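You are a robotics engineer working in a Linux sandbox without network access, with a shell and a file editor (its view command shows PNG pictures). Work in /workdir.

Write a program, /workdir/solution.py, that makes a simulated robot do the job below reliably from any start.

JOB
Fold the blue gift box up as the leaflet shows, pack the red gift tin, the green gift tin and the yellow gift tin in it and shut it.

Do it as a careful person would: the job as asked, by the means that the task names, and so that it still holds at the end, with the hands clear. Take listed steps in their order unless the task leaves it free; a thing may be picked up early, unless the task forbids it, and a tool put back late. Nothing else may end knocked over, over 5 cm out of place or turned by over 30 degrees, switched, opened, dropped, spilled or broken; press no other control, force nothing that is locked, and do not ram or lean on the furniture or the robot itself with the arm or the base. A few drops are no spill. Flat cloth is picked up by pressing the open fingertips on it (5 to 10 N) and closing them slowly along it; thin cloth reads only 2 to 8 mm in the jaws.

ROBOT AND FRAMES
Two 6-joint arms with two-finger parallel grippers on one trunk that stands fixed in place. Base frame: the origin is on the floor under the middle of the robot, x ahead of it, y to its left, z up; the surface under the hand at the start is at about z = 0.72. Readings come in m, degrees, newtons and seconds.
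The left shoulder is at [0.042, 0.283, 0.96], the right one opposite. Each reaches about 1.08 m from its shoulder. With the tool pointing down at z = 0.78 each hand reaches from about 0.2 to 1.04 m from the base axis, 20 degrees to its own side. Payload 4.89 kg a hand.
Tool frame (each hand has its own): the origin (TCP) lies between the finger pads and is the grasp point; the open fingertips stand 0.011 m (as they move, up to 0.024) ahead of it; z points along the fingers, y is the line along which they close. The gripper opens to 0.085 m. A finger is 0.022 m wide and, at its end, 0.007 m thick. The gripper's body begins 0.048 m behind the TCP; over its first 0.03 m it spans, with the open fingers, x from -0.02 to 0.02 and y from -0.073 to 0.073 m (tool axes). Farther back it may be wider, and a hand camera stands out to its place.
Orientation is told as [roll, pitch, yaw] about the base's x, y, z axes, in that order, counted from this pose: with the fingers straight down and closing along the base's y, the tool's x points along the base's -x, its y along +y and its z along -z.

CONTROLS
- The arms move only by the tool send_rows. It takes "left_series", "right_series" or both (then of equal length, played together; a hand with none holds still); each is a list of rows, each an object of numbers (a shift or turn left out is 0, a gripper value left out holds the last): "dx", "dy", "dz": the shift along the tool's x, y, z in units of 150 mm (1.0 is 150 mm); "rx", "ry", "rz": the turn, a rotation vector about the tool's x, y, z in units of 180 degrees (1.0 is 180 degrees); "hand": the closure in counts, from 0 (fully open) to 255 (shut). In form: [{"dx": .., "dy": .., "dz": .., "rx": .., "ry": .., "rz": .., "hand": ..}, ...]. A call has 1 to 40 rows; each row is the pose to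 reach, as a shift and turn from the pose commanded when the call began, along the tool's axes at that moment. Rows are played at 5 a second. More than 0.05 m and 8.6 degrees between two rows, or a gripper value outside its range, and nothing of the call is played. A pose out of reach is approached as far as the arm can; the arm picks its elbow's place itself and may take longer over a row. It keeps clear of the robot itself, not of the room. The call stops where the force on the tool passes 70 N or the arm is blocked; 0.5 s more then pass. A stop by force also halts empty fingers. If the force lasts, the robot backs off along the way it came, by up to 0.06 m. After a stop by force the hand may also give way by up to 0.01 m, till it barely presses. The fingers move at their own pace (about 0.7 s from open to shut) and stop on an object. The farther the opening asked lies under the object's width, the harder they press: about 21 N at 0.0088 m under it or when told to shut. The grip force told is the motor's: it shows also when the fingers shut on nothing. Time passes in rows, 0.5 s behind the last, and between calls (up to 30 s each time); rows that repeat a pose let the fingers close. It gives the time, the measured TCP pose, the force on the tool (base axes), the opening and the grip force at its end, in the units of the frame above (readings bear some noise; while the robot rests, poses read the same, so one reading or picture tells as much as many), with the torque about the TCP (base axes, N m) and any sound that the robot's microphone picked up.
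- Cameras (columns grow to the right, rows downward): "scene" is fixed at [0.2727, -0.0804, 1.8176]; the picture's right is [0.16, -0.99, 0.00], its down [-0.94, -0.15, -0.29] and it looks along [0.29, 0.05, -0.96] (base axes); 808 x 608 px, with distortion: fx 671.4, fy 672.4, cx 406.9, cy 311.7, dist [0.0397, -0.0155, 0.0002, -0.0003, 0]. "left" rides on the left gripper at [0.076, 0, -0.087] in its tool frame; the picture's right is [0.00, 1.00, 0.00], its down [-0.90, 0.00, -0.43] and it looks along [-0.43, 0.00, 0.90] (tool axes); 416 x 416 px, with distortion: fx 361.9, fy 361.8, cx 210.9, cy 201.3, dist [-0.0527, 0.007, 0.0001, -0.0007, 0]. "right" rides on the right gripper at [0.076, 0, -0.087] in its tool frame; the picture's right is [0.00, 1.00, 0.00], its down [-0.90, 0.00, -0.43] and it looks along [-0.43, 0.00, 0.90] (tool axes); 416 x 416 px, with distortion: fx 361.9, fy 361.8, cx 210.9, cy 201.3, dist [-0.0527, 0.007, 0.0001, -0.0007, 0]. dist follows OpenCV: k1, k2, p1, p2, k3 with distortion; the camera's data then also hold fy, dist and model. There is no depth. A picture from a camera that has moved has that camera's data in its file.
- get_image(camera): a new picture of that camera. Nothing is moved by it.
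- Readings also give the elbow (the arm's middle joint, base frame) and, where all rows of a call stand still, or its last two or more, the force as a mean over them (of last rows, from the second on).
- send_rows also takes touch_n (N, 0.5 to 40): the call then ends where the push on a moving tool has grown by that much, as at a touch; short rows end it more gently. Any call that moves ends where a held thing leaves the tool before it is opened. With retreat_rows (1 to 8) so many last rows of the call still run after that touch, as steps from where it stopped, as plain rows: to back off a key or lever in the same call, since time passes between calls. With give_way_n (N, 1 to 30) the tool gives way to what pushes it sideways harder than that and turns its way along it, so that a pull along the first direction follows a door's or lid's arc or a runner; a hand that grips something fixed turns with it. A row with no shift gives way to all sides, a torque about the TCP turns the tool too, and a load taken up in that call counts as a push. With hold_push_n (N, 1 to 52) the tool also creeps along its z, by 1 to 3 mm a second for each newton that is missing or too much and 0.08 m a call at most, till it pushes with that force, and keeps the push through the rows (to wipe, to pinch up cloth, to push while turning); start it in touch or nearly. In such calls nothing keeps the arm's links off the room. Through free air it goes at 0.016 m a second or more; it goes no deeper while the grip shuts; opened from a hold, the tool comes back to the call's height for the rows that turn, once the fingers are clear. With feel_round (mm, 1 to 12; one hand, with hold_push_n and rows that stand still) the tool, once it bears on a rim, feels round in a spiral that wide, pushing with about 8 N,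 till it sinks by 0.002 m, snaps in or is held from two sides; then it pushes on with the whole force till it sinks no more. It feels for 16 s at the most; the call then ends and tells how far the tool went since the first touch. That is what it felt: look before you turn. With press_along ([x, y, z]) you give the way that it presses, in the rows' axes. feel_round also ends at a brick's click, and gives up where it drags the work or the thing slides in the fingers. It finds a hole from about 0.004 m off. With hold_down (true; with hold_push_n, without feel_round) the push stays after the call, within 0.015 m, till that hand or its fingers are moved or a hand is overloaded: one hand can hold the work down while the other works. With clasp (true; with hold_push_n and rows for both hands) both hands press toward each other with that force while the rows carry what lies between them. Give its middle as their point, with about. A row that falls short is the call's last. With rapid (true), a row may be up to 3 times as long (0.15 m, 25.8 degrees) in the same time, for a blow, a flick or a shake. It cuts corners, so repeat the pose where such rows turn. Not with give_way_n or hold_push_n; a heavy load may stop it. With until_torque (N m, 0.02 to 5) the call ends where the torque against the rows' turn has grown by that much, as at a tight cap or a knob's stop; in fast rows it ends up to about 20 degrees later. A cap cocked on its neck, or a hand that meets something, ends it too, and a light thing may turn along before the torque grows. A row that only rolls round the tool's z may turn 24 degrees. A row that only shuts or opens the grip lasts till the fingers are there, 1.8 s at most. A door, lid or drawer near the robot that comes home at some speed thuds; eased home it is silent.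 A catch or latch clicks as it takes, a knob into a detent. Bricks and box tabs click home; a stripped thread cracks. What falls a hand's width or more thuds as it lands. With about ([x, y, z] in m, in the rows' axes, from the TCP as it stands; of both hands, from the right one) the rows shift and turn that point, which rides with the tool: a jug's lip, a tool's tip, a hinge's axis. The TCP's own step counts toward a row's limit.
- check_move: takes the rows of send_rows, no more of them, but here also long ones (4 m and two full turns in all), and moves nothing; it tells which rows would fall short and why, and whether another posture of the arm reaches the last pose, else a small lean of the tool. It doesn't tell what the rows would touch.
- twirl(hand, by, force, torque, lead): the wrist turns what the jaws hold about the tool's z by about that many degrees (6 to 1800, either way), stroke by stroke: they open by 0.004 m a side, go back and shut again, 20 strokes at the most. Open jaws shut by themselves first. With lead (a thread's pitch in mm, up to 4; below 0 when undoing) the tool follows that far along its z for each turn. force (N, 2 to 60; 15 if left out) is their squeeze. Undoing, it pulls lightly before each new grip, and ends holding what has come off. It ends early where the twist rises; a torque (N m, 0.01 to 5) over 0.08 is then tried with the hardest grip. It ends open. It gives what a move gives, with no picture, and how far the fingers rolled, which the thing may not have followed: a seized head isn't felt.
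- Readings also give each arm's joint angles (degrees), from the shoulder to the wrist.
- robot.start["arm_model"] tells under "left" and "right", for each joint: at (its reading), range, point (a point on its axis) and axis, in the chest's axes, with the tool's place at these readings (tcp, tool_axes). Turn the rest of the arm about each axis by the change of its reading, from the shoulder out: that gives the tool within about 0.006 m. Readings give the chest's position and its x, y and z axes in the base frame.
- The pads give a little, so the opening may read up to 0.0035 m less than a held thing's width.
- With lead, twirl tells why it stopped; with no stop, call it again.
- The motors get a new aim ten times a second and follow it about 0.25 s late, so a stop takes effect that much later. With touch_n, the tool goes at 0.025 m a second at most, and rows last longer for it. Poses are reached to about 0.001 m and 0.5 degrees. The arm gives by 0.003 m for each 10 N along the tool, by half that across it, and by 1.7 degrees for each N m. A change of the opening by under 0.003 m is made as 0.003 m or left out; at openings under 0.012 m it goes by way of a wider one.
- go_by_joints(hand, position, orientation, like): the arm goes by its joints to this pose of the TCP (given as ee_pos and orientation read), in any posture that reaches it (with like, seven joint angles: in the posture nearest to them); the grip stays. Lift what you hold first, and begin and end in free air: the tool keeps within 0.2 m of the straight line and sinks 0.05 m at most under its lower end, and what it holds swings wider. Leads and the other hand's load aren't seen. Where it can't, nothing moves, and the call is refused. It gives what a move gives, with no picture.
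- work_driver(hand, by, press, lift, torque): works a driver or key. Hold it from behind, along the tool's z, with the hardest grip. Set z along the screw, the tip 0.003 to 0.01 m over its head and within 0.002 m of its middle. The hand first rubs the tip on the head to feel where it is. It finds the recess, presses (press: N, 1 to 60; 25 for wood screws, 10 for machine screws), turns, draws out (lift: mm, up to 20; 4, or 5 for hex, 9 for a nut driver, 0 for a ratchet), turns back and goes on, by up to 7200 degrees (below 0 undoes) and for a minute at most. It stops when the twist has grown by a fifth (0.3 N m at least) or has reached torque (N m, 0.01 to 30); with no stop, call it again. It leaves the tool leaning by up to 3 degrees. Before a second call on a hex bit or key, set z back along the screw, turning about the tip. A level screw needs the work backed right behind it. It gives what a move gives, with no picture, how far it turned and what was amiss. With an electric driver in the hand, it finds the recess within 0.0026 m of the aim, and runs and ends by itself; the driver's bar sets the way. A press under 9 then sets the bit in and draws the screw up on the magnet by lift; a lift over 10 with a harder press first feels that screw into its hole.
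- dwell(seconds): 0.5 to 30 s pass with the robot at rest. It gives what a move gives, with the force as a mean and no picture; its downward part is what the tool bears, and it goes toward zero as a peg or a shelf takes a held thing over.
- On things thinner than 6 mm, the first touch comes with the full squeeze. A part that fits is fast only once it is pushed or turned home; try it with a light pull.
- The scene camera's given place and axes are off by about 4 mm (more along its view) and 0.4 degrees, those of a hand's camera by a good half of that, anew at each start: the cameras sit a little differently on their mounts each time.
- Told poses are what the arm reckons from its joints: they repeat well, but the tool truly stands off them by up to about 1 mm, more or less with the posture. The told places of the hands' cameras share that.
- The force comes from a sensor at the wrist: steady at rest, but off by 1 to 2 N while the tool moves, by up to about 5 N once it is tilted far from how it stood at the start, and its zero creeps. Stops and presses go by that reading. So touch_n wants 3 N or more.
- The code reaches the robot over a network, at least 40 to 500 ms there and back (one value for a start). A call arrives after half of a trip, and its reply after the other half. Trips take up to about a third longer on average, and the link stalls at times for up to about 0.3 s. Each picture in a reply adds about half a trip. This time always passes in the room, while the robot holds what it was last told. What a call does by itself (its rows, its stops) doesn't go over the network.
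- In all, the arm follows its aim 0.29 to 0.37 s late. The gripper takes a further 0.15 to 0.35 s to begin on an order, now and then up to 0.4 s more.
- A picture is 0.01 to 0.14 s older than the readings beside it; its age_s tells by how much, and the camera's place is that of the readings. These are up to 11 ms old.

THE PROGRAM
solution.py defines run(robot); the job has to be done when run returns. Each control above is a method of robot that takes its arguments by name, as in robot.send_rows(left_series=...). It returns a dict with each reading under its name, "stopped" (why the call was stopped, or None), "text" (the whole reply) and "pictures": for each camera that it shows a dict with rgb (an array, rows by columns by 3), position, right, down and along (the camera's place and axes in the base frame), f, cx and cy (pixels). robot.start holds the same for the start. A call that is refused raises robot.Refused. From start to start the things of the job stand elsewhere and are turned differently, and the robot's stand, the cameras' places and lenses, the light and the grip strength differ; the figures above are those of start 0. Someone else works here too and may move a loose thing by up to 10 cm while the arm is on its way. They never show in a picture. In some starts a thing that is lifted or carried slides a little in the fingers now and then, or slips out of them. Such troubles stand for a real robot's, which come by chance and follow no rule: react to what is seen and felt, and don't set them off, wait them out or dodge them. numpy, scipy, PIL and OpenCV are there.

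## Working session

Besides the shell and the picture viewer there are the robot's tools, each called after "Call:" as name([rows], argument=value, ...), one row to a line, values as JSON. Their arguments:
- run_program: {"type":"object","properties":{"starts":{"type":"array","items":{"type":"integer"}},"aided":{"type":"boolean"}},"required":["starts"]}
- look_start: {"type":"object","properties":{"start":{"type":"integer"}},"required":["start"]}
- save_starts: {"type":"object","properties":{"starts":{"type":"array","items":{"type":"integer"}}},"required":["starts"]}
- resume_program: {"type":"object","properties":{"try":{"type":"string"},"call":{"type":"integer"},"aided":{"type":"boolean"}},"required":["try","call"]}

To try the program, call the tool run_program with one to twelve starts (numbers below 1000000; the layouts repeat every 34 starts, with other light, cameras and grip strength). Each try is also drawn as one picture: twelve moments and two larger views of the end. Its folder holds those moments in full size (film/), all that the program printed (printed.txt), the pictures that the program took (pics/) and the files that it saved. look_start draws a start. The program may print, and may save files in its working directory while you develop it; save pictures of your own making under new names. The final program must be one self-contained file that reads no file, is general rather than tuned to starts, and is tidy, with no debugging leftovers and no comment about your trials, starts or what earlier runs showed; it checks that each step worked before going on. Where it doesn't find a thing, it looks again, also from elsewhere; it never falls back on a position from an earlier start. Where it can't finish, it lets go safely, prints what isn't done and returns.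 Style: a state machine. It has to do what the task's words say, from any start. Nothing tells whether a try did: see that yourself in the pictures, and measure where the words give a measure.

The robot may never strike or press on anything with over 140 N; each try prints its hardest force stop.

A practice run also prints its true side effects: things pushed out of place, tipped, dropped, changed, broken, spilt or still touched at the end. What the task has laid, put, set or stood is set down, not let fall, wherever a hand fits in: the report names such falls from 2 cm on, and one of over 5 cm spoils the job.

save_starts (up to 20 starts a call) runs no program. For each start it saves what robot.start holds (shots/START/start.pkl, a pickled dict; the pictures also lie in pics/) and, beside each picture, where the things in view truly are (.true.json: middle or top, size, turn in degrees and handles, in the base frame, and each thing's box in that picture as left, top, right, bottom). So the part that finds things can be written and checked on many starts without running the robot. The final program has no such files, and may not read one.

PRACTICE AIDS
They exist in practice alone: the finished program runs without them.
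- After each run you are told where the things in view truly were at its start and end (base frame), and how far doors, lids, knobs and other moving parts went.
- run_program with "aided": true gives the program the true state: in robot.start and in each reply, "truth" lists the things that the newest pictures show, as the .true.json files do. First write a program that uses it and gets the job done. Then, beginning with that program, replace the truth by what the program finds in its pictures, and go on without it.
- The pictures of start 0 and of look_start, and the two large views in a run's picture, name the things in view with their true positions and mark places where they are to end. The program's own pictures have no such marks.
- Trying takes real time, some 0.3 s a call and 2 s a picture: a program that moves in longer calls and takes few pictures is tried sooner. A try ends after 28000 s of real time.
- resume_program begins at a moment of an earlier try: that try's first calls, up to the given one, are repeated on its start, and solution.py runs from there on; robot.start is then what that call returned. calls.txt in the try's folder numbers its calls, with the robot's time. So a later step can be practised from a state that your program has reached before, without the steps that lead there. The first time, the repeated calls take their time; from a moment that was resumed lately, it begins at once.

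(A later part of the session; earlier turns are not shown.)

Call:
run_program(starts=[73,85,92,80,70,99,76,95], aided=true)

```text
start 73: the program ran to its end; ended at 792 s after 284 calls; force stops 0; side effects: none; picture: runs/028_start73/film.png
truly, at the start (base frame, m): blue gift box middle [0.886, 0.015, 0.721], turned 66.0 degrees; red gift tin middle [0.632, -0.147, 0.731], turned -48.0 degrees; blue gift box inside top [0.882, 0.016, 0.722], turned 66.0 degrees; green gift tin middle [0.654, -0.305, 0.731], turned 97.0 degrees; yellow gift tin middle [0.95, 0.335, 0.731], turned -33.0 degrees; blue gift box left inner wall middle [0.806, -0.167, 0.721], turned to 0.0 degrees (shut 90.0, open 0.0); blue gift box left wall top middle [0.817, -0.141, 0.721], turned to 0.0 degrees (shut 90.0, open 0.0); blue gift box left outer wall middle [0.828, -0.115, 0.721], turned to 0.0 degrees (shut 90.0, open 0.0); blue gift box left back ear middle [0.745, -0.079, 0.721], turned to 0.0 degrees (shut 90.0, open 0.0); blue gift box left front ear middle [0.911, -0.152, 0.721], turned to -0.0 degrees (shut 90.0, open 0.0); blue gift box right lid wing middle [0.766, 0.206, 0.721], turned to 0.0 degrees (shut 90.0, open 0.0); blue gift box left lid wing middle [0.664, -0.026, 0.721], turned to 0.0 degrees (shut 90.0, open 0.0); blue gift box tuck flap middle [0.638, 0.124, 0.721], turned to 0.0 degrees (shut 90.0, open 0.0); blue gift box lid middle [0.718, 0.089, 0.721], turned to 0.0 degrees (shut 90.0, open 0.0); blue gift box right back ear middle [0.86, 0.182, 0.721], turned to 0.0 degrees (shut 90.0, open 0.0); blue gift box back wall middle [0.801, 0.052, 0.721], turned to -0.0 degrees (shut 90.0, open 0.0)
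truly, at the end (base frame, m): blue gift box left wall top middle [0.65, 0.113, 0.773], turned to 95.2 degrees (shut 90.0, open 0.0); blue gift box right wall top middle [0.651, -0.114, 0.773], turned to 92.8 degrees (shut 90.0, open 0.0); blue gift box left lid wing middle [0.648, 0.107, 0.751], turned to 88.8 degrees (shut 90.0, open 0.0); blue gift box right lid wing middle [0.649, -0.108, 0.751], turned to 88.8 degrees (shut 90.0, open 0.0); blue gift box left outer wall middle [0.65, 0.116, 0.747], turned to 89.5 degrees (shut 90.0, open 0.0); blue gift box right outer wall middle [0.651, -0.117, 0.747], turned to 89.5 degrees (shut 90.0, open 0.0); blue gift box right inner wall middle [0.651, -0.111, 0.747], turned to 86.4 degrees (shut 90.0, open 0.0); blue gift box left inner wall middle [0.65, 0.11, 0.747], turned to 84.0 degrees (shut 90.0, open 0.0); blue gift box lid middle [0.651, 0.0, 0.771], turned to 91.5 degrees (shut 90.0, open 0.0); blue gift box front wall middle [0.584, -0.001, 0.747], turned to 89.5 degrees (shut 90.0, open 0.0); blue gift box tuck flap middle [0.587, -0.001, 0.746], turned to 88.0 degrees (shut 90.0, open 0.0); blue gift box back wall middle [0.716, 0.0, 0.747], turned to 90.4 degrees (shut 90.0, open 0.0)
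truly, parts that move: blue gift box left inner wall turns from 90 (shut) to 0 (open) degrees: 0 at the start, -0.2 to 136 on the way, 84 at the end; blue gift box left wall top turns from 90 (shut) to 0 (open) degrees: 0 at the start, 0 to 96.3 on the way, 95.2 at the end; blue gift box left outer wall turns from 90 (shut) to 0 (open) degrees: 0 at the start, 0 to 90.6 on the way, 89.5 at the end; blue gift box left back ear turns from 90 (shut) to 0 (open) degrees: 0 at the start, -25.8 to 143.7 on the way, 89.6 at the end; blue gift box left front ear turns from 90 (shut) to 0 (open) degrees: -0 at the start, -67.2 to 148.9 on the way, 89.6 at the end; blue gift box right lid wing turns from 90 (shut) to 0 (open) degrees: 0 at the start, -0.5 to 168.4 on the way, 88.8 at the end; blue gift box left lid wing turns from 90 (shut) to 0 (open) degrees: 0 at the start, 0 to 167.2 on the way, 88.8 at the end; blue gift box tuck flap turns from 90 (shut) to 0 (open) degrees: 0 at the start, 0 to 138.2 on the way, 88 at the end
shut ['red', 'green', 'yellow']

start 85: the program ran to its end; ended at 331 s after 117 calls; force stops 0; side effects: none; picture: runs/028_start85/film.png
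truly, at the start (base frame, m): blue gift box middle [0.621, 0.07, 0.721], turned -84.0 degrees; red gift tin middle [0.573, -0.383, 0.731], turned -55.0 degrees; blue gift box inside top [0.625, 0.071, 0.722], turned -84.0 degrees; green gift tin middle [0.687, -0.215, 0.731], turned 40.0 degrees; yellow gift tin middle [0.502, 0.418, 0.731], turned -43.0 degrees; blue gift box left inner wall middle [0.599, 0.267, 0.721], turned to 0.0 degrees (shut 90.0, open 0.0); blue gift box left wall top middle [0.602, 0.239, 0.721], turned to 0.0 degrees (shut 90.0, open 0.0); blue gift box left outer wall middle [0.605, 0.211, 0.721], turned to 0.0 degrees (shut 90.0, open 0.0); blue gift box left back ear middle [0.695, 0.222, 0.721], turned to 0.0 degrees (shut 90.0, open 0.0); blue gift box left front ear middle [0.515, 0.202, 0.721], turned to -0.0 degrees (shut 90.0, open 0.0); blue gift box left lid wing middle [0.792, 0.217, 0.721], turned to 0.0 degrees (shut 90.0, open 0.0); blue gift box right front ear middle [0.547, -0.082, 0.721], turned to -0.0 degrees (shut 90.0, open 0.0); blue gift box back wall middle [0.712, 0.08, 0.721], turned to -0.0 degrees (shut 90.0, open 0.0); blue gift box right inner wall middle [0.643, -0.127, 0.721], turned to 0.0 degrees (shut 90.0, open 0.0); blue gift box right wall top middle [0.64, -0.099, 0.721], turned to 0.0 degrees (shut 90.0, open 0.0); blue gift box front wall middle [0.53, 0.06, 0.721], turned to 0.0 degrees (shut 90.0, open 0.0)
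truly, at the end (base frame, m): blue gift box middle [0.435, -0.007, 0.721], turned -123.0 degrees; red gift tin middle [0.573, -0.383, 0.731], turned -55.0 degrees; blue gift box inside top [0.439, -0.009, 0.722], turned -123.0 degrees; green gift tin middle [0.7, -0.303, 0.731], turned 39.0 degrees; yellow gift tin middle [0.502, 0.418, 0.731], turned -43.0 degrees; blue gift box right lid wing middle [0.449, -0.167, 0.837], turned to -1.5 degrees (shut 90.0, open 0.0); blue gift box tuck flap middle [0.537, -0.073, 0.918], turned to -0.0 degrees (shut 90.0, open 0.0); blue gift box lid middle [0.517, -0.06, 0.834], turned to -0.6 degrees (shut 90.0, open 0.0); blue gift box right back ear middle [0.424, -0.169, 0.743], turned to -12.3 degrees (shut 90.0, open 0.0); blue gift box right inner wall middle [0.328, -0.174, 0.721], turned to -0.0 degrees (shut 90.0, open 0.0); blue gift box right wall top middle [0.343, -0.15, 0.721], turned to 0.6 degrees (shut 90.0, open 0.0); blue gift box left front ear middle [0.437, 0.162, 0.726], turned to 0.0 degrees (shut 90.0, open 0.0); blue gift box right outer wall middle [0.358, -0.126, 0.721], turned to 0.0 degrees (shut 90.0, open 0.0); blue gift box left lid wing middle [0.585, 0.047, 0.838], turned to 6.0 degrees (shut 90.0, open 0.0); blue gift box right front ear middle [0.282, -0.078, 0.726], turned to -0.0 degrees (shut 90.0, open 0.0); blue gift box front wall middle [0.358, 0.042, 0.726], turned to 10.9 degrees (shut 90.0, open 0.0)
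truly, parts that move: blue gift box left inner wall turns from 90 (shut) to 0 (open) degrees: 0 at the start, 0 to 0 on the way, -0 at the end; blue gift box left wall top turns from 90 (shut) to 0 (open) degrees: 0 at the start, 0 to 0.1 on the way, 0.1 at the end; blue gift box left outer wall turns from 90 (shut) to 0 (open) degrees: 0 at the start, 0 to 0.1 on the way, 0 at the end; blue gift box left back ear turns from 90 (shut) to 0 (open) degrees: 0 at the start, -26.5 to 0 on the way, -11.4 at the end; blue gift box left front ear turns from 90 (shut) to 0 (open) degrees: -0 at the start, -0 to -0 on the way, 0 at the end; blue gift box left lid wing turns from 90 (shut) to 0 (open) degrees: 0 at the start, 0 to 20.8 on the way, 6 at the end; blue gift box right front ear turns from 90 (shut) to 0 (open) degrees: -0 at the start, -0 to -0 on the way, -0 at the end; blue gift box back wall turns from 90 (shut) to 0 (open) degrees: -0 at the start, -0.8 to 155.4 on the way, 74.9 at the end
slide []

start 92: the program ran to its end; ended at 1002 s after 364 calls; force stops 1, the hardest at 74 N; side effects: none; picture: runs/028_start92/film.png
truly, at the start (base frame, m): blue gift box middle [0.707, -0.136, 0.721], turned -90.0 degrees; red gift tin middle [0.678, -0.33, 0.733], turned -171.0 degrees; blue gift box inside top [0.711, -0.136, 0.722], turned -90.0 degrees; green gift tin middle [0.951, -0.482, 0.731], turned 57.0 degrees; yellow gift tin middle [0.797, 0.245, 0.731], turned 170.0 degrees; blue gift box left inner wall middle [0.709, 0.062, 0.721], turned to -0.0 degrees (shut 90.0, open 0.0); blue gift box right inner wall middle [0.705, -0.334, 0.721], turned to 0.0 degrees (shut 90.0, open 0.0); blue gift box left front ear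 middle [0.618, 0.008, 0.721], turned to 0.0 degrees (shut 90.0, open 0.0); blue gift box left wall top middle [0.708, 0.034, 0.721], turned to -0.0 degrees (shut 90.0, open 0.0); blue gift box right wall top middle [0.705, -0.306, 0.721], turned to 0.0 degrees (shut 90.0, open 0.0); blue gift box right front ear middle [0.615, -0.278, 0.721], turned to 0.0 degrees (shut 90.0, open 0.0); blue gift box left outer wall middle [0.708, 0.006, 0.721], turned to 0.0 degrees (shut 90.0, open 0.0); blue gift box right outer wall middle [0.706, -0.278, 0.721], turned to -0.0 degrees (shut 90.0, open 0.0); blue gift box left back ear middle [0.799, 0.006, 0.721], turned to 0.0 degrees (shut 90.0, open 0.0); blue gift box right back ear middle [0.796, -0.279, 0.721], turned to 0.0 degrees (shut 90.0, open 0.0); blue gift box front wall middle [0.615, -0.135, 0.721], turned to 0.0 degrees (shut 90.0, open 0.0)
truly, at the end (base frame, m): blue gift box back wall middle [0.776, -0.035, 0.747], turned to 90.4 degrees (shut 90.0, open 0.0); blue gift box front wall middle [0.645, -0.019, 0.747], turned to 89.3 degrees (shut 90.0, open 0.0); blue gift box lid middle [0.712, -0.027, 0.771], turned to 91.5 degrees (shut 90.0, open 0.0); blue gift box tuck flap middle [0.648, -0.019, 0.746], turned to 88.0 degrees (shut 90.0, open 0.0); blue gift box left lid wing middle [0.722, 0.08, 0.751], turned to 87.9 degrees (shut 90.0, open 0.0); blue gift box left inner wall middle [0.725, 0.083, 0.747], turned to 84.5 degrees (shut 90.0, open 0.0); blue gift box left wall top middle [0.725, 0.086, 0.773], turned to 95.7 degrees (shut 90.0, open 0.0); blue gift box left outer wall middle [0.725, 0.088, 0.747], turned to 89.5 degrees (shut 90.0, open 0.0); blue gift box right wall top middle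 [0.697, -0.14, 0.773], turned to 92.8 degrees (shut 90.0, open 0.0); blue gift box right lid wing middle [0.696, -0.134, 0.751], turned to 88.8 degrees (shut 90.0, open 0.0); blue gift box right inner wall middle [0.698, -0.137, 0.747], turned to 86.4 degrees (shut 90.0, open 0.0); blue gift box left front ear middle [0.688, 0.09, 0.746], turned to 89.6 degrees (shut 90.0, open 0.0); blue gift box right outer wall middle [0.697, -0.142, 0.747], turned to 89.5 degrees (shut 90.0, open 0.0)
truly, parts that move: blue gift box left inner wall turns from 90 (shut) to 0 (open) degrees: -0 at the start, -93.7 to 100.8 on the way, 84.5 at the end; blue gift box right inner wall turns from 90 (shut) to 0 (open) degrees: 0 at the start, -0.2 to 136.3 on the way, 86.4 at the end; blue gift box left front ear turns from 90 (shut) to 0 (open) degrees: 0 at the start, -64.9 to 147.8 on the way, 89.6 at the end; blue gift box left wall top turns from 90 (shut) to 0 (open) degrees: -0 at the start, -3.3 to 150.6 on the way, 95.7 at the end; blue gift box right wall top turns from 90 (shut) to 0 (open) degrees: 0 at the start, 0 to 95.3 on the way, 92.8 at the end; blue gift box right front ear turns from 90 (shut) to 0 (open) degrees: 0 at the start, -64.9 to 148.2 on the way, 89.6 at the end; blue gift box left outer wall turns from 90 (shut) to 0 (open) degrees: 0 at the start, 0 to 90.5 on the way, 89.5 at the end; blue gift box right outer wall turns from 90 (shut) to 0 (open) degrees: -0 at the start, -0.1 to 91.5 on the way, 89.5 at the end
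shut ['red', 'green', 'yellow']

start 80: the program ran to its end; ended at 977 s after 341 calls; force stops 0; side effects: none; picture: runs/028_start80/film.png
truly, at the start (base frame, m): blue gift box middle [0.61, 0.091, 0.721], turned -62.0 degrees; red gift tin middle [0.553, -0.319, 0.731], turned 20.0 degrees; blue gift box inside top [0.613, 0.093, 0.722], turned -62.0 degrees; green gift tin middle [0.762, -0.266, 0.731], turned 68.0 degrees; yellow gift tin middle [0.574, 0.365, 0.731], turned -45.0 degrees; blue gift box left back ear middle [0.623, 0.26, 0.721], turned to 0.0 degrees (shut 90.0, open 0.0); blue gift box right front ear middle [0.596, -0.077, 0.721], turned to -0.0 degrees (shut 90.0, open 0.0); blue gift box right inner wall middle [0.702, -0.084, 0.721], turned to 0.0 degrees (shut 90.0, open 0.0); blue gift box left outer wall middle [0.543, 0.217, 0.721], turned to 0.0 degrees (shut 90.0, open 0.0); blue gift box back wall middle [0.691, 0.134, 0.721], turned to -0.0 degrees (shut 90.0, open 0.0); blue gift box left lid wing middle [0.715, 0.29, 0.721], turned to 0.0 degrees (shut 90.0, open 0.0); blue gift box left wall top middle [0.53, 0.242, 0.721], turned to 0.0 degrees (shut 90.0, open 0.0); blue gift box right wall top middle [0.689, -0.059, 0.721], turned to 0.0 degrees (shut 90.0, open 0.0); blue gift box left inner wall middle [0.517, 0.266, 0.721], turned to 0.0 degrees (shut 90.0, open 0.0); blue gift box lid middle [0.771, 0.177, 0.721], turned to 0.0 degrees (shut 90.0, open 0.0); blue gift box right outer wall middle [0.676, -0.034, 0.721], turned to 0.0 degrees (shut 90.0, open 0.0)
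truly, at the end (base frame, m): blue gift box middle [0.527, -0.028, 0.721], turned -121.0 degrees; red gift tin middle [0.553, -0.319, 0.731], turned 20.0 degrees; blue gift box inside top [0.531, -0.03, 0.722], turned -121.0 degrees; green gift tin middle [0.764, -0.309, 0.731], turned 68.0 degrees; yellow gift tin middle [0.585, 0.393, 0.731], turned -46.0 degrees; blue gift box right lid wing middle [0.538, -0.182, 0.839], turned to 0.0 degrees (shut 90.0, open 0.0); blue gift box tuck flap middle [0.616, -0.08, 0.922], turned to -0.0 degrees (shut 90.0, open 0.0); blue gift box lid middle [0.602, -0.072, 0.836], turned to -0.3 degrees (shut 90.0, open 0.0); blue gift box right back ear middle [0.524, -0.19, 0.744], turned to -19.2 degrees (shut 90.0, open 0.0); blue gift box right inner wall middle [0.427, -0.198, 0.721], turned to -0.0 degrees (shut 90.0, open 0.0); blue gift box right wall top middle [0.441, -0.174, 0.721], turned to 0.5 degrees (shut 90.0, open 0.0); blue gift box right outer wall middle [0.455, -0.15, 0.721], turned to 0.0 degrees (shut 90.0, open 0.0); blue gift box right front ear middle [0.377, -0.105, 0.726], turned to -0.0 degrees (shut 90.0, open 0.0); blue gift box left front ear middle [0.522, 0.141, 0.726], turned to 0.0 degrees (shut 90.0, open 0.0); blue gift box back wall middle [0.588, -0.064, 0.747], turned to 79.7 degrees (shut 90.0, open 0.0); blue gift box front wall middle [0.449, 0.019, 0.726], turned to 11.8 degrees (shut 90.0, open 0.0)
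truly, parts that move: blue gift box left back ear turns from 90 (shut) to 0 (open) degrees: 0 at the start, -28.4 to 0 on the way, -18.2 at the end; blue gift box right front ear turns from 90 (shut) to 0 (open) degrees: -0 at the start, -0 to -0 on the way, -0 at the end; blue gift box right inner wall turns from 90 (shut) to 0 (open) degrees: 0 at the start, 0 to 0 on the way, -0 at the end; blue gift box left outer wall turns from 90 (shut) to 0 (open) degrees: 0 at the start, 0 to 0.4 on the way, 0 at the end; blue gift box back wall turns from 90 (shut) to 0 (open) degrees: -0 at the start, -0.9 to 159 on the way, 79.7 at the end; blue gift box left lid wing turns from 90 (shut) to 0 (open) degrees: 0 at the start, 0 to 25.7 on the way, 7.9 at the end; blue gift box left wall top turns from 90 (shut) to 0 (open) degrees: 0 at the start, 0 to 0.2 on the way, 0.1 at the end; blue gift box right wall top turns from 90 (shut) to 0 (open) degrees: 0 at the start, 0 to 2.2 on the way, 0.5 at the end
fold_front []

start 70: the program ran to its end; ended at 350 s after 137 calls; force stops 0; side effects: none; picture: runs/028_start70/film.png
truly, at the start (base frame, m): blue gift box middle [0.683, 0.177, 0.721], turned 163.0 degrees; red gift tin middle [0.628, -0.303, 0.731], turned -20.0 degrees; blue gift box inside top [0.682, 0.173, 0.722], turned 163.0 degrees; green gift tin middle [0.781, -0.268, 0.731], turned 160.0 degrees; yellow gift tin middle [0.652, 0.431, 0.731], turned 78.0 degrees; blue gift box front wall middle [0.709, 0.265, 0.721], turned to 0.0 degrees (shut 90.0, open 0.0); blue gift box right front ear middle [0.572, 0.305, 0.721], turned to -0.0 degrees (shut 90.0, open 0.0); blue gift box right outer wall middle [0.547, 0.218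, 0.721], turned to 0.0 degrees (shut 90.0, open 0.0); blue gift box right wall top middle [0.52, 0.226, 0.721], turned to 0.0 degrees (shut 90.0, open 0.0); blue gift box tuck flap middle [0.605, -0.082, 0.721], turned to 0.0 degrees (shut 90.0, open 0.0); blue gift box right inner wall middle [0.493, 0.234, 0.721], turned to 0.0 degrees (shut 90.0, open 0.0); blue gift box left front ear middle [0.846, 0.223, 0.721], turned to -0.0 degrees (shut 90.0, open 0.0); blue gift box lid middle [0.63, 0.002, 0.721], turned to 0.0 degrees (shut 90.0, open 0.0); blue gift box back wall middle [0.656, 0.089, 0.721], turned to -0.0 degrees (shut 90.0, open 0.0); blue gift box right back ear middle [0.52, 0.131, 0.721], turned to 0.0 degrees (shut 90.0, open 0.0); blue gift box left lid wing middle [0.751, -0.038, 0.721], turned to 0.0 degrees (shut 90.0, open 0.0)
truly, at the end (base frame, m): blue gift box middle [0.485, -0.006, 0.721], turned -122.0 degrees; red gift tin middle [0.628, -0.303, 0.731], turned -20.0 degrees; blue gift box inside top [0.488, -0.009, 0.722], turned -122.0 degrees; green gift tin middle [0.767, -0.31, 0.731], turned 160.0 degrees; yellow gift tin middle [0.652, 0.431, 0.731], turned 78.0 degrees; blue gift box right lid wing middle [0.496, -0.164, 0.838], turned to 0.1 degrees (shut 90.0, open 0.0); blue gift box tuck flap middle [0.577, -0.064, 0.921], turned to 0.0 degrees (shut 90.0, open 0.0); blue gift box lid middle [0.563, -0.056, 0.835], turned to 5.3 degrees (shut 90.0, open 0.0); blue gift box right back ear middle [0.476, -0.168, 0.743], turned to -11.4 degrees (shut 90.0, open 0.0); blue gift box right inner wall middle [0.379, -0.174, 0.721], turned to -0.0 degrees (shut 90.0, open 0.0); blue gift box right wall top middle [0.394, -0.151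, 0.721], turned to 0.6 degrees (shut 90.0, open 0.0); blue gift box left front ear middle [0.484, 0.162, 0.727], turned to 0.0 degrees (shut 90.0, open 0.0); blue gift box right outer wall middle [0.409, -0.127, 0.721], turned to 0.0 degrees (shut 90.0, open 0.0); blue gift box left lid wing middle [0.629, 0.053, 0.838], turned to 6.4 degrees (shut 90.0, open 0.0); blue gift box right front ear middle [0.333, -0.08, 0.727], turned to -0.0 degrees (shut 90.0, open 0.0); blue gift box front wall middle [0.408, 0.042, 0.727], turned to 13.2 degrees (shut 90.0, open 0.0)
truly, parts that move: blue gift box front wall turns from 90 (shut) to 0 (open) degrees: 0 at the start, 0 to 13.2 on the way, 13.2 at the end; blue gift box right front ear turns from 90 (shut) to 0 (open) degrees: -0 at the start, -0 to -0 on the way, -0 at the end; blue gift box right outer wall turns from 90 (shut) to 0 (open) degrees: 0 at the start, -0.1 to 0.1 on the way, 0 at the end; blue gift box right wall top turns from 90 (shut) to 0 (open) degrees: 0 at the start, 0 to 2.5 on the way, 0.6 at the end; blue gift box tuck flap turns from 90 (shut) to 0 (open) degrees: 0 at the start, 0 to 0 on the way, 0 at the end; blue gift box right inner wall turns from 90 (shut) to 0 (open) degrees: 0 at the start, 0 to 0 on the way, -0 at the end; blue gift box left front ear turns from 90 (shut) to 0 (open) degrees: -0 at the start, -0 to -0 on the way, 0 at the end; blue gift box lid turns from 90 (shut) to 0 (open) degrees: 0 at the start, -0.1 to 19 on the way, 5.3 at the end
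slide []

start 99: the program ran to its end; ended at 649 s after 208 calls; force stops 0; side effects: none; picture: runs/028_start99/film.png
truly, at the start (base frame, m): blue gift box middle [0.694, 0.019, 0.721], turned -87.0 degrees; red gift tin middle [0.671, -0.384, 0.731], turned 179.0 degrees; blue gift box inside top [0.698, 0.02, 0.722], turned -87.0 degrees; green gift tin middle [0.825, -0.295, 0.731], turned -81.0 degrees; yellow gift tin middle [0.856, 0.404, 0.731], turned 53.0 degrees; blue gift box right front ear middle [0.61, -0.127, 0.721], turned to -0.0 degrees (shut 90.0, open 0.0); blue gift box right inner wall middle [0.703, -0.179, 0.721], turned to 0.0 degrees (shut 90.0, open 0.0); blue gift box right wall top middle [0.701, -0.151, 0.721], turned to 0.0 degrees (shut 90.0, open 0.0); blue gift box right outer wall middle [0.7, -0.122, 0.721], turned to 0.0 degrees (shut 90.0, open 0.0); blue gift box left front ear middle [0.597, 0.158, 0.721], turned to -0.0 degrees (shut 90.0, open 0.0); blue gift box front wall middle [0.602, 0.015, 0.721], turned to 0.0 degrees (shut 90.0, open 0.0); blue gift box left inner wall middle [0.685, 0.217, 0.721], turned to 0.0 degrees (shut 90.0, open 0.0); blue gift box left wall top middle [0.686, 0.189, 0.721], turned to 0.0 degrees (shut 90.0, open 0.0); blue gift box left outer wall middle [0.687, 0.161, 0.721], turned to 0.0 degrees (shut 90.0, open 0.0); blue gift box right back ear middle [0.791, -0.119, 0.721], turned to 0.0 degrees (shut 90.0, open 0.0); blue gift box left back ear middle [0.778, 0.166, 0.721], turned to 0.0 degrees (shut 90.0, open 0.0)
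truly, at the end (base frame, m): blue gift box left wall top middle [0.646, 0.113, 0.773], turned to 93.4 degrees (shut 90.0, open 0.0); blue gift box right wall top middle [0.646, -0.114, 0.773], turned to 93.9 degrees (shut 90.0, open 0.0); blue gift box left front ear middle [0.608, 0.113, 0.746], turned to 89.6 degrees (shut 90.0, open 0.0); blue gift box right front ear middle [0.609, -0.114, 0.746], turned to 89.6 degrees (shut 90.0, open 0.0); blue gift box left lid wing middle [0.643, 0.107, 0.751], turned to 89.4 degrees (shut 90.0, open 0.0); blue gift box right lid wing middle [0.644, -0.108, 0.751], turned to 89.3 degrees (shut 90.0, open 0.0); blue gift box left outer wall middle [0.646, 0.116, 0.747], turned to 89.5 degrees (shut 90.0, open 0.0); blue gift box right outer wall middle [0.646, -0.117, 0.747], turned to 89.5 degrees (shut 90.0, open 0.0); blue gift box left inner wall middle [0.646, 0.11, 0.747], turned to 85.8 degrees (shut 90.0, open 0.0); blue gift box right inner wall middle [0.646, -0.111, 0.747], turned to 85.3 degrees (shut 90.0, open 0.0); blue gift box lid middle [0.646, -0.001, 0.771], turned to 90.7 degrees (shut 90.0, open 0.0); blue gift box front wall middle [0.58, -0.001, 0.747], turned to 89.2 degrees (shut 90.0, open 0.0); blue gift box tuck flap middle [0.582, -0.001, 0.746], turned to 88.8 degrees (shut 90.0, open 0.0); blue gift box back wall middle [0.711, 0.0, 0.747], turned to 91.1 degrees (shut 90.0, open 0.0)
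truly, parts that move: blue gift box right front ear turns from 90 (shut) to 0 (open) degrees: -0 at the start, -67.7 to 149.1 on the way, 89.6 at the end; blue gift box right inner wall turns from 90 (shut) to 0 (open) degrees: 0 at the start, -0.5 to 138.1 on the way, 85.3 at the end; blue gift box right wall top turns from 90 (shut) to 0 (open) degrees: 0 at the start, 0 to 95.5 on the way, 93.9 at the end; blue gift box right outer wall turns from 90 (shut) to 0 (open) degrees: 0 at the start, -0.1 to 90.6 on the way, 89.5 at the end; blue gift box left front ear turns from 90 (shut) to 0 (open) degrees: -0 at the start, -67.7 to 146.1 on the way, 89.6 at the end; blue gift box front wall turns from 90 (shut) to 0 (open) degrees: 0 at the start, 0 to 161.6 on the way, 89.2 at the end; blue gift box left inner wall turns from 90 (shut) to 0 (open) degrees: 0 at the start, -0.5 to 103 on the way, 85.8 at the end; blue gift box left wall top turns from 90 (shut) to 0 (open) degrees: 0 at the start, 0 to 101.1 on the way, 93.4 at the end
shut ['red', 'green', 'yellow']

start 76: the program ran to its end; ended at 704 s after 270 calls; force stops 0; side effects: none; picture: runs/028_start76/film.png
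truly, at the start (base frame, m): blue gift box middle [0.688, 0.062, 0.721], turned -87.0 degrees; red gift tin middle [0.702, -0.225, 0.731], turned -2.0 degrees; blue gift box inside top [0.692, 0.062, 0.722], turned -87.0 degrees; green gift tin middle [0.867, -0.227, 0.731], turned -158.0 degrees; yellow gift tin middle [0.857, 0.414, 0.731], turned -108.0 degrees; blue gift box right inner wall middle [0.698, -0.136, 0.721], turned to 0.0 degrees (shut 90.0, open 0.0); blue gift box right wall top middle [0.696, -0.108, 0.721], turned to 0.0 degrees (shut 90.0, open 0.0); blue gift box right front ear middle [0.604, -0.085, 0.721], turned to -0.0 degrees (shut 90.0, open 0.0); blue gift box right outer wall middle [0.695, -0.08, 0.721], turned to 0.0 degrees (shut 90.0, open 0.0); blue gift box left inner wall middle [0.679, 0.26, 0.721], turned to 0.0 degrees (shut 90.0, open 0.0); blue gift box right back ear middle [0.785, -0.077, 0.721], turned to 0.0 degrees (shut 90.0, open 0.0); blue gift box left wall top middle [0.68, 0.232, 0.721], turned to 0.0 degrees (shut 90.0, open 0.0); blue gift box left front ear middle [0.591, 0.2, 0.721], turned to -0.0 degrees (shut 90.0, open 0.0); blue gift box left outer wall middle [0.681, 0.203, 0.721], turned to 0.0 degrees (shut 90.0, open 0.0); blue gift box left back ear middle [0.772, 0.209, 0.721], turned to 0.0 degrees (shut 90.0, open 0.0); blue gift box front wall middle [0.596, 0.057, 0.721], turned to 0.0 degrees (shut 90.0, open 0.0)
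truly, at the end (base frame, m): blue gift box left wall top middle [0.651, 0.115, 0.773], turned to 95.3 degrees (shut 90.0, open 0.0); blue gift box right wall top middle [0.654, -0.113, 0.773], turned to 94.4 degrees (shut 90.0, open 0.0); blue gift box left lid wing middle [0.649, 0.109, 0.751], turned to 88.8 degrees (shut 90.0, open 0.0); blue gift box right lid wing middle [0.652, -0.107, 0.751], turned to 89.3 degrees (shut 90.0, open 0.0); blue gift box left outer wall middle [0.651, 0.117, 0.747], turned to 89.5 degrees (shut 90.0, open 0.0); blue gift box right outer wall middle [0.654, -0.115, 0.747], turned to 89.5 degrees (shut 90.0, open 0.0); blue gift box left inner wall middle [0.651, 0.112, 0.747], turned to 83.9 degrees (shut 90.0, open 0.0); blue gift box right inner wall middle [0.654, -0.11, 0.747], turned to 84.8 degrees (shut 90.0, open 0.0); blue gift box lid middle [0.653, 0.001, 0.771], turned to 91.4 degrees (shut 90.0, open 0.0); blue gift box front wall middle [0.586, 0.0, 0.747], turned to 89.3 degrees (shut 90.0, open 0.0); blue gift box tuck flap middle [0.588, 0.0, 0.746], turned to 88.0 degrees (shut 90.0, open 0.0); blue gift box back wall middle [0.718, 0.002, 0.747], turned to 90.4 degrees (shut 90.0, open 0.0)
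truly, parts that move: blue gift box right inner wall turns from 90 (shut) to 0 (open) degrees: 0 at the start, 0 to 137 on the way, 84.8 at the end; blue gift box right wall top turns from 90 (shut) to 0 (open) degrees: 0 at the start, 0 to 95.3 on the way, 94.4 at the end; blue gift box right front ear turns from 90 (shut) to 0 (open) degrees: -0 at the start, -66.6 to 147.3 on the way, 89.6 at the end; blue gift box right outer wall turns from 90 (shut) to 0 (open) degrees: 0 at the start, -0.1 to 91.7 on the way, 89.5 at the end; blue gift box left inner wall turns from 90 (shut) to 0 (open) degrees: 0 at the start, -0.5 to 136.2 on the way, 83.9 at the end; blue gift box right back ear turns from 90 (shut) to 0 (open) degrees: 0 at the start, -26.5 to 143 on the way, 89.6 at the end; blue gift box left wall top turns from 90 (shut) to 0 (open) degrees: 0 at the start, 0 to 96.8 on the way, 95.3 at the end; blue gift box left front ear turns from 90 (shut) to 0 (open) degrees: -0 at the start, -66.6 to 147.1 on the way, 89.6 at the end
shut ['red', 'green', 'yellow']

start 95: the program ran to its end; ended at 390 s after 137 calls; force stops 0; side effects: none; picture: runs/028_start95/film.png
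truly, at the start (base frame, m): blue gift box middle [0.73, 0.091, 0.721], turned -82.0 degrees; red gift tin middle [0.593, -0.29, 0.731], turned 8.0 degrees; blue gift box inside top [0.734, 0.091, 0.722], turned -82.0 degrees; green gift tin middle [0.778, -0.318, 0.731], turned 23.0 degrees; yellow gift tin middle [0.745, 0.358, 0.731], turned 154.0 degrees; blue gift box left wall top middle [0.706, 0.259, 0.721], turned to 0.0 degrees (shut 90.0, open 0.0); blue gift box left outer wall middle [0.71, 0.231, 0.721], turned to 0.0 degrees (shut 90.0, open 0.0); blue gift box left inner wall middle [0.702, 0.287, 0.721], turned to 0.0 degrees (shut 90.0, open 0.0); blue gift box left front ear middle [0.62, 0.219, 0.721], turned to -0.0 degrees (shut 90.0, open 0.0); blue gift box left back ear middle [0.799, 0.245, 0.721], turned to 0.0 degrees (shut 90.0, open 0.0); blue gift box front wall middle [0.639, 0.078, 0.721], turned to 0.0 degrees (shut 90.0, open 0.0); blue gift box back wall middle [0.821, 0.104, 0.721], turned to -0.0 degrees (shut 90.0, open 0.0); blue gift box left lid wing middle [0.896, 0.243, 0.721], turned to 0.0 degrees (shut 90.0, open 0.0); blue gift box lid middle [0.911, 0.117, 0.721], turned to 0.0 degrees (shut 90.0, open 0.0); blue gift box right outer wall middle [0.75, -0.05, 0.721], turned to 0.0 degrees (shut 90.0, open 0.0); blue gift box right front ear middle [0.66, -0.063, 0.721], turned to -0.0 degrees (shut 90.0, open 0.0)
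truly, at the end (base frame, m): blue gift box middle [0.534, -0.006, 0.721], turned -122.0 degrees; red gift tin middle [0.593, -0.29, 0.731], turned 8.0 degrees; blue gift box inside top [0.537, -0.008, 0.722], turned -122.0 degrees; green gift tin middle [0.778, -0.318, 0.731], turned 23.0 degrees; yellow gift tin middle [0.745, 0.406, 0.731], turned 154.0 degrees; blue gift box right lid wing middle [0.554, -0.169, 0.835], turned to 0.0 degrees (shut 90.0, open 0.0); blue gift box tuck flap middle [0.644, -0.075, 0.916], turned to -0.0 degrees (shut 90.0, open 0.0); blue gift box lid middle [0.62, -0.061, 0.832], turned to -0.5 degrees (shut 90.0, open 0.0); blue gift box right back ear middle [0.525, -0.169, 0.743], turned to -10.1 degrees (shut 90.0, open 0.0); blue gift box right inner wall middle [0.429, -0.174, 0.721], turned to -0.0 degrees (shut 90.0, open 0.0); blue gift box right wall top middle [0.443, -0.151, 0.721], turned to 0.6 degrees (shut 90.0, open 0.0); blue gift box left front ear middle [0.533, 0.162, 0.726], turned to -0.0 degrees (shut 90.0, open 0.0); blue gift box right outer wall middle [0.458, -0.127, 0.721], turned to 0.0 degrees (shut 90.0, open 0.0); blue gift box left lid wing middle [0.687, 0.047, 0.836], turned to 5.7 degrees (shut 90.0, open 0.0); blue gift box right front ear middle [0.382, -0.08, 0.726], turned to -0.0 degrees (shut 90.0, open 0.0); blue gift box front wall middle [0.456, 0.042, 0.726], turned to 12.1 degrees (shut 90.0, open 0.0)
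truly, parts that move: blue gift box left wall top turns from 90 (shut) to 0 (open) degrees: 0 at the start, 0 to 0.3 on the way, 0.2 at the end; blue gift box left outer wall turns from 90 (shut) to 0 (open) degrees: 0 at the start, 0 to 0.2 on the way, 0 at the end; blue gift box left inner wall turns from 90 (shut) to 0 (open) degrees: 0 at the start, 0 to 0 on the way, -0 at the end; blue gift box left front ear turns from 90 (shut) to 0 (open) degrees: -0 at the start, -0 to -0 on the way, -0 at the end; blue gift box left back ear turns from 90 (shut) to 0 (open) degrees: 0 at the start, -25.1 to 0 on the way, -9.8 at the end; blue gift box front wall turns from 90 (shut) to 0 (open) degrees: 0 at the start, 0 to 12.8 on the way, 12.1 at the end; blue gift box back wall turns from 90 (shut) to 0 (open) degrees: -0 at the start, -1 to 154.6 on the way, 72.2 at the end; blue gift box left lid wing turns from 90 (shut) to 0 (open) degrees: 0 at the start, 0 to 17.1 on the way, 5.7 at the end
slide []
```

```bash
cd /workdir/runs; for s in 85 95; do echo == $s; sed -n '/> raise_back/,$p' 028_start$s/log.txt | cut -c1-170 | head -24; done; echo == 99; sed -n '/> raise_back/,$p' 028_start99/log.txt | cut -c1-200
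```

```text
== 85
> raise_back #32 t=57 F=2
    #36 t=75 stop=stopped in row 9 (right hand): the held thing left the tool; the commanded pose is now the measured one []
    #40 t=92 stop=stopped in row 5 (right hand): the held thing left the tool; the commanded pose is now the measured one []
  L8 follow 3s sup 478/720 err 0.2 0.9 -0.1 | lw=9
> raise_back #45 t=97 F=27
> fold_back #45 t=97 F=0
  L9 follow 3s sup 515/736 err 1.0 0.2 -0.1 | lw=6 x=423
> fold_front #54 t=132 F=36
    #56 t=147 stop=None ["left hand out of reach, approached as far as the arm can: row 31 (row 31: the arm would meet the robot's body; short by 0.006 m and 2.0 degrees)
  L10 follow 1s sup 524/938 err 0.9 0.8 0.4 | rbe=-15 front=12 x=475 y=-25 turn=-32
> fold_front #63 t=167 F=23
> slide #63 t=167 F=0
  L11 follow 1s sup 527/888 err 0.5 0.3 0.0 | x=438 y=-13
> slide #69 t=185 F=13
  L12 follow 1s sup 515/881 err 0.6 -0.1 0.7 | x=435 y=-10
> slide #75 t=203 F=13
  L13 follow 1s sup 523/884 err 0.9 -0.3 0.7 |
> slide #81 t=221 F=13
  L14 follow 1s sup 519/881 err 0.5 -0.4 0.1 |
> slide #87 t=239 F=13
  L15 follow 1s sup 515/874 err 0.5 -0.0 0.3 |
> slide #93 t=258 F=10
  L16 follow 1s sup 521/877 err 0.7 -0.3 0.4 |
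> slide #99 t=275 F=21
== 95
> raise_back #36 t=64 F=2
    #40 t=82 stop=stopped in row 9 (right hand): the held thing left the tool; the commanded pose is now the measured one []
  L9 follow 2s sup 443/705 err -2.0 -0.8 -0.2 | x=513 y=1 turn=6
> raise_back #48 t=102 F=23
> slide #48 t=102 F=0
  L10 follow 1s sup 451/721 err -0.6 -0.8 -0.2 | x=527 turn=0
> raise_back #53 t=118 F=3
    #60 t=150 stop=stopped in row 5 (right hand): the held thing left the tool; the commanded pose is now the measured one []
  L11 follow 2s sup 439/717 err -0.8 -0.9 -0.1 | lw=9
> raise_back #65 t=156 F=28
> fold_back #65 t=156 F=0
  L12 follow 2s sup 451/722 err 0.2 -0.7 0.1 | lw=6 x=523
> fold_front #74 t=194 F=34
    #76 t=208 stop=None ["left hand out of reach, approached as far as the arm can: row 31 (row 31: the arm would meet the robot's body; short by 0.004 m and 1.0 degrees)
  L13 follow 2s sup 515/845 err 0.3 -0.5 0.0 | rbe=-14 front=13 x=574 y=-28 turn=-33
> fold_front #83 t=228 F=19
> slide #83 t=228 F=0
  L14 follow 1s sup 498/768 err 0.3 -1.0 -0.1 | rbe=-10 x=533 y=-13
> slide #89 t=246 F=13
  L15 follow 1s sup 507/765 err -0.2 -0.7 -0.0 | y=-10
> slide #95 t=264 F=12
  L16 follow 1s sup 505/758 err 0.4 -1.0 0.4 |
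> slide #101 t=282 F=13
  L17 follow 1s sup 502/763 err 0.1 -0.9 0.6 |
== 99
> raise_back #20 t=39 F=2
    #25 t=60 stop=stopped in row 1 (right hand): the held thing left the tool; the commanded pose is now the measured one []
    #28 t=76 stop=stopped in row 5 (right hand): the held thing left the tool; the commanded pose is now the measured one []
  L6 follow 2s sup 428/715 err 0.7 0.4 0.4 | lw=10 x=574
> raise_back #33 t=81 F=23
> fold_back #33 t=81 F=0
  L7 follow 4s sup 434/722 err 0.9 0.3 0.1 | lw=6
> fold_front #42 t=117 F=34
  L8 follow 1s sup 574/1051 err 0.4 -0.4 0.6 | rfe=-34 lfe=-34 | MISS rfe+34 lfe+34
> fold_ears #51 t=157 F=17
  L9 follow 2s sup 562/985 err 2.5 -0.2 0.6 | rfe=78 lfe=77 lbe=77 rbe=75 | MISS x+3
> fold_ears #69 t=232 F=20
> fold_side #69 t=232 F=0
    #83 t=298 stop=None ['heard: click, click']
  L10 follow 1s sup 548/1131 err 3.3 -0.2 0.7 | rt=94 rfe=90 ro=90 ri=85 rbe=90 x=579 | MISS x+3
> fold_side #91 t=315 F=44
    #98 t=355 stop=stopped in row 11 (left hand): the held thing left the tool; the commanded pose is now the measured one []
    #103 t=370 stop=None ['heard: click, click']
  L11 follow 1s sup 548/1146 err 5.3 -0.7 -0.2 | lt=94 lfe=90 lo=90 li=86 x=588 y=5 turn=-5 | MISS x+5
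> pack #110 t=386 F=62
> slide #110 t=386 F=0
  L12 follow 1s sup 759/1134 err 0.2 -0.1 -0.2 | x=643 y=0 turn=0
> pack #116 t=403 F=2
  L12 red ([0.671, -0.384, 0.731], 179.0, 0) err None
  L13 red ([0.671, -0.384, 0.731], 179.0, 0) err ([-0.0, -0.4], 0.1)
  L14 red ([0.671, -0.384, 0.731], 179.0, 0) err ([-0.7, 0.1], 0.2)
  L15 held red [0.1 0.7] dz 2.0 yaw -0 tilt 0 w 54.1
  L16 held red [-0.1  0.6] dz 2.0 yaw 0 tilt 0 w 54.1
  L17 follow 1s sup 761/1171 err 0.3 -0.3 -0.2 | front=89 back=90
  L17 red ([0.648, 0.045, 0.733], 180.0, 0) err ([1.1, 2.7], -0.4)
> pack #136 t=438 F=3
  L17 green ([0.825, -0.295, 0.731], -81.0, 0) err ([1.4, -0.8], 0.1)
  L18 green ([0.825, -0.295, 0.731], -81.0, 0) err ([0.3, -2.4], 0.3)
  L19 held green [-0.1 -2.4] dz 2.0 yaw -0 tilt 0 w 54.1
  L20 held green [-0.3 -2.1] dz 2.0 yaw 0 tilt 0 w 54.1
  L21 follow 1s sup 764/1168 err 0.2 -0.2 -0.2 |
  L21 green ([0.645, -0.045, 0.733], 0.0, 0) err ([1.6, -0.1], -0.6)
> pack #152 t=470 F=4
  L21 yellow ([0.856, 0.404, 0.731], 53.0, 0) err ([0.4, 1.6], 0.3)
  L22 yellow ([0.856, 0.404, 0.731], 53.0, 0) err ([-0.9, 0.9], 1.2)
  L23 held yellow [ 0.4 -0.8] dz 3.0 yaw -1 tilt 0 w 54.5
  L24 held yellow [-0.2 -0.2] dz 3.0 yaw -1 tilt 0 w 54.5
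  L25 follow 1s sup 778/1148 err 0.2 -0.2 -0.1 | lbe=90
  L25 yellow ([0.647, 0.0, 0.733], -1.0, 0) err ([1.4, 0.7], -1.3)
> fold_wings #170 t=514 F=3
  L26 follow 1s sup 838/1244 err 0.4 -0.6 0.1 | rw=89 lw=89 x=640
> fold_wings #184 t=564 F=4
> fold_flap #184 t=564 F=0
  L27 follow 2s sup 870/1327 err 0.1 0.3 0.4 | flap=73 lid=-36 x=644
> shut #194 t=600 F=2
  L28 follow 2s sup 746/994 err 0.2 0.3 0.3 | lid=91 flap=89 | MISS rw-17 lid-8
Done: the box is folded, packed and shut.
cpu 28
```

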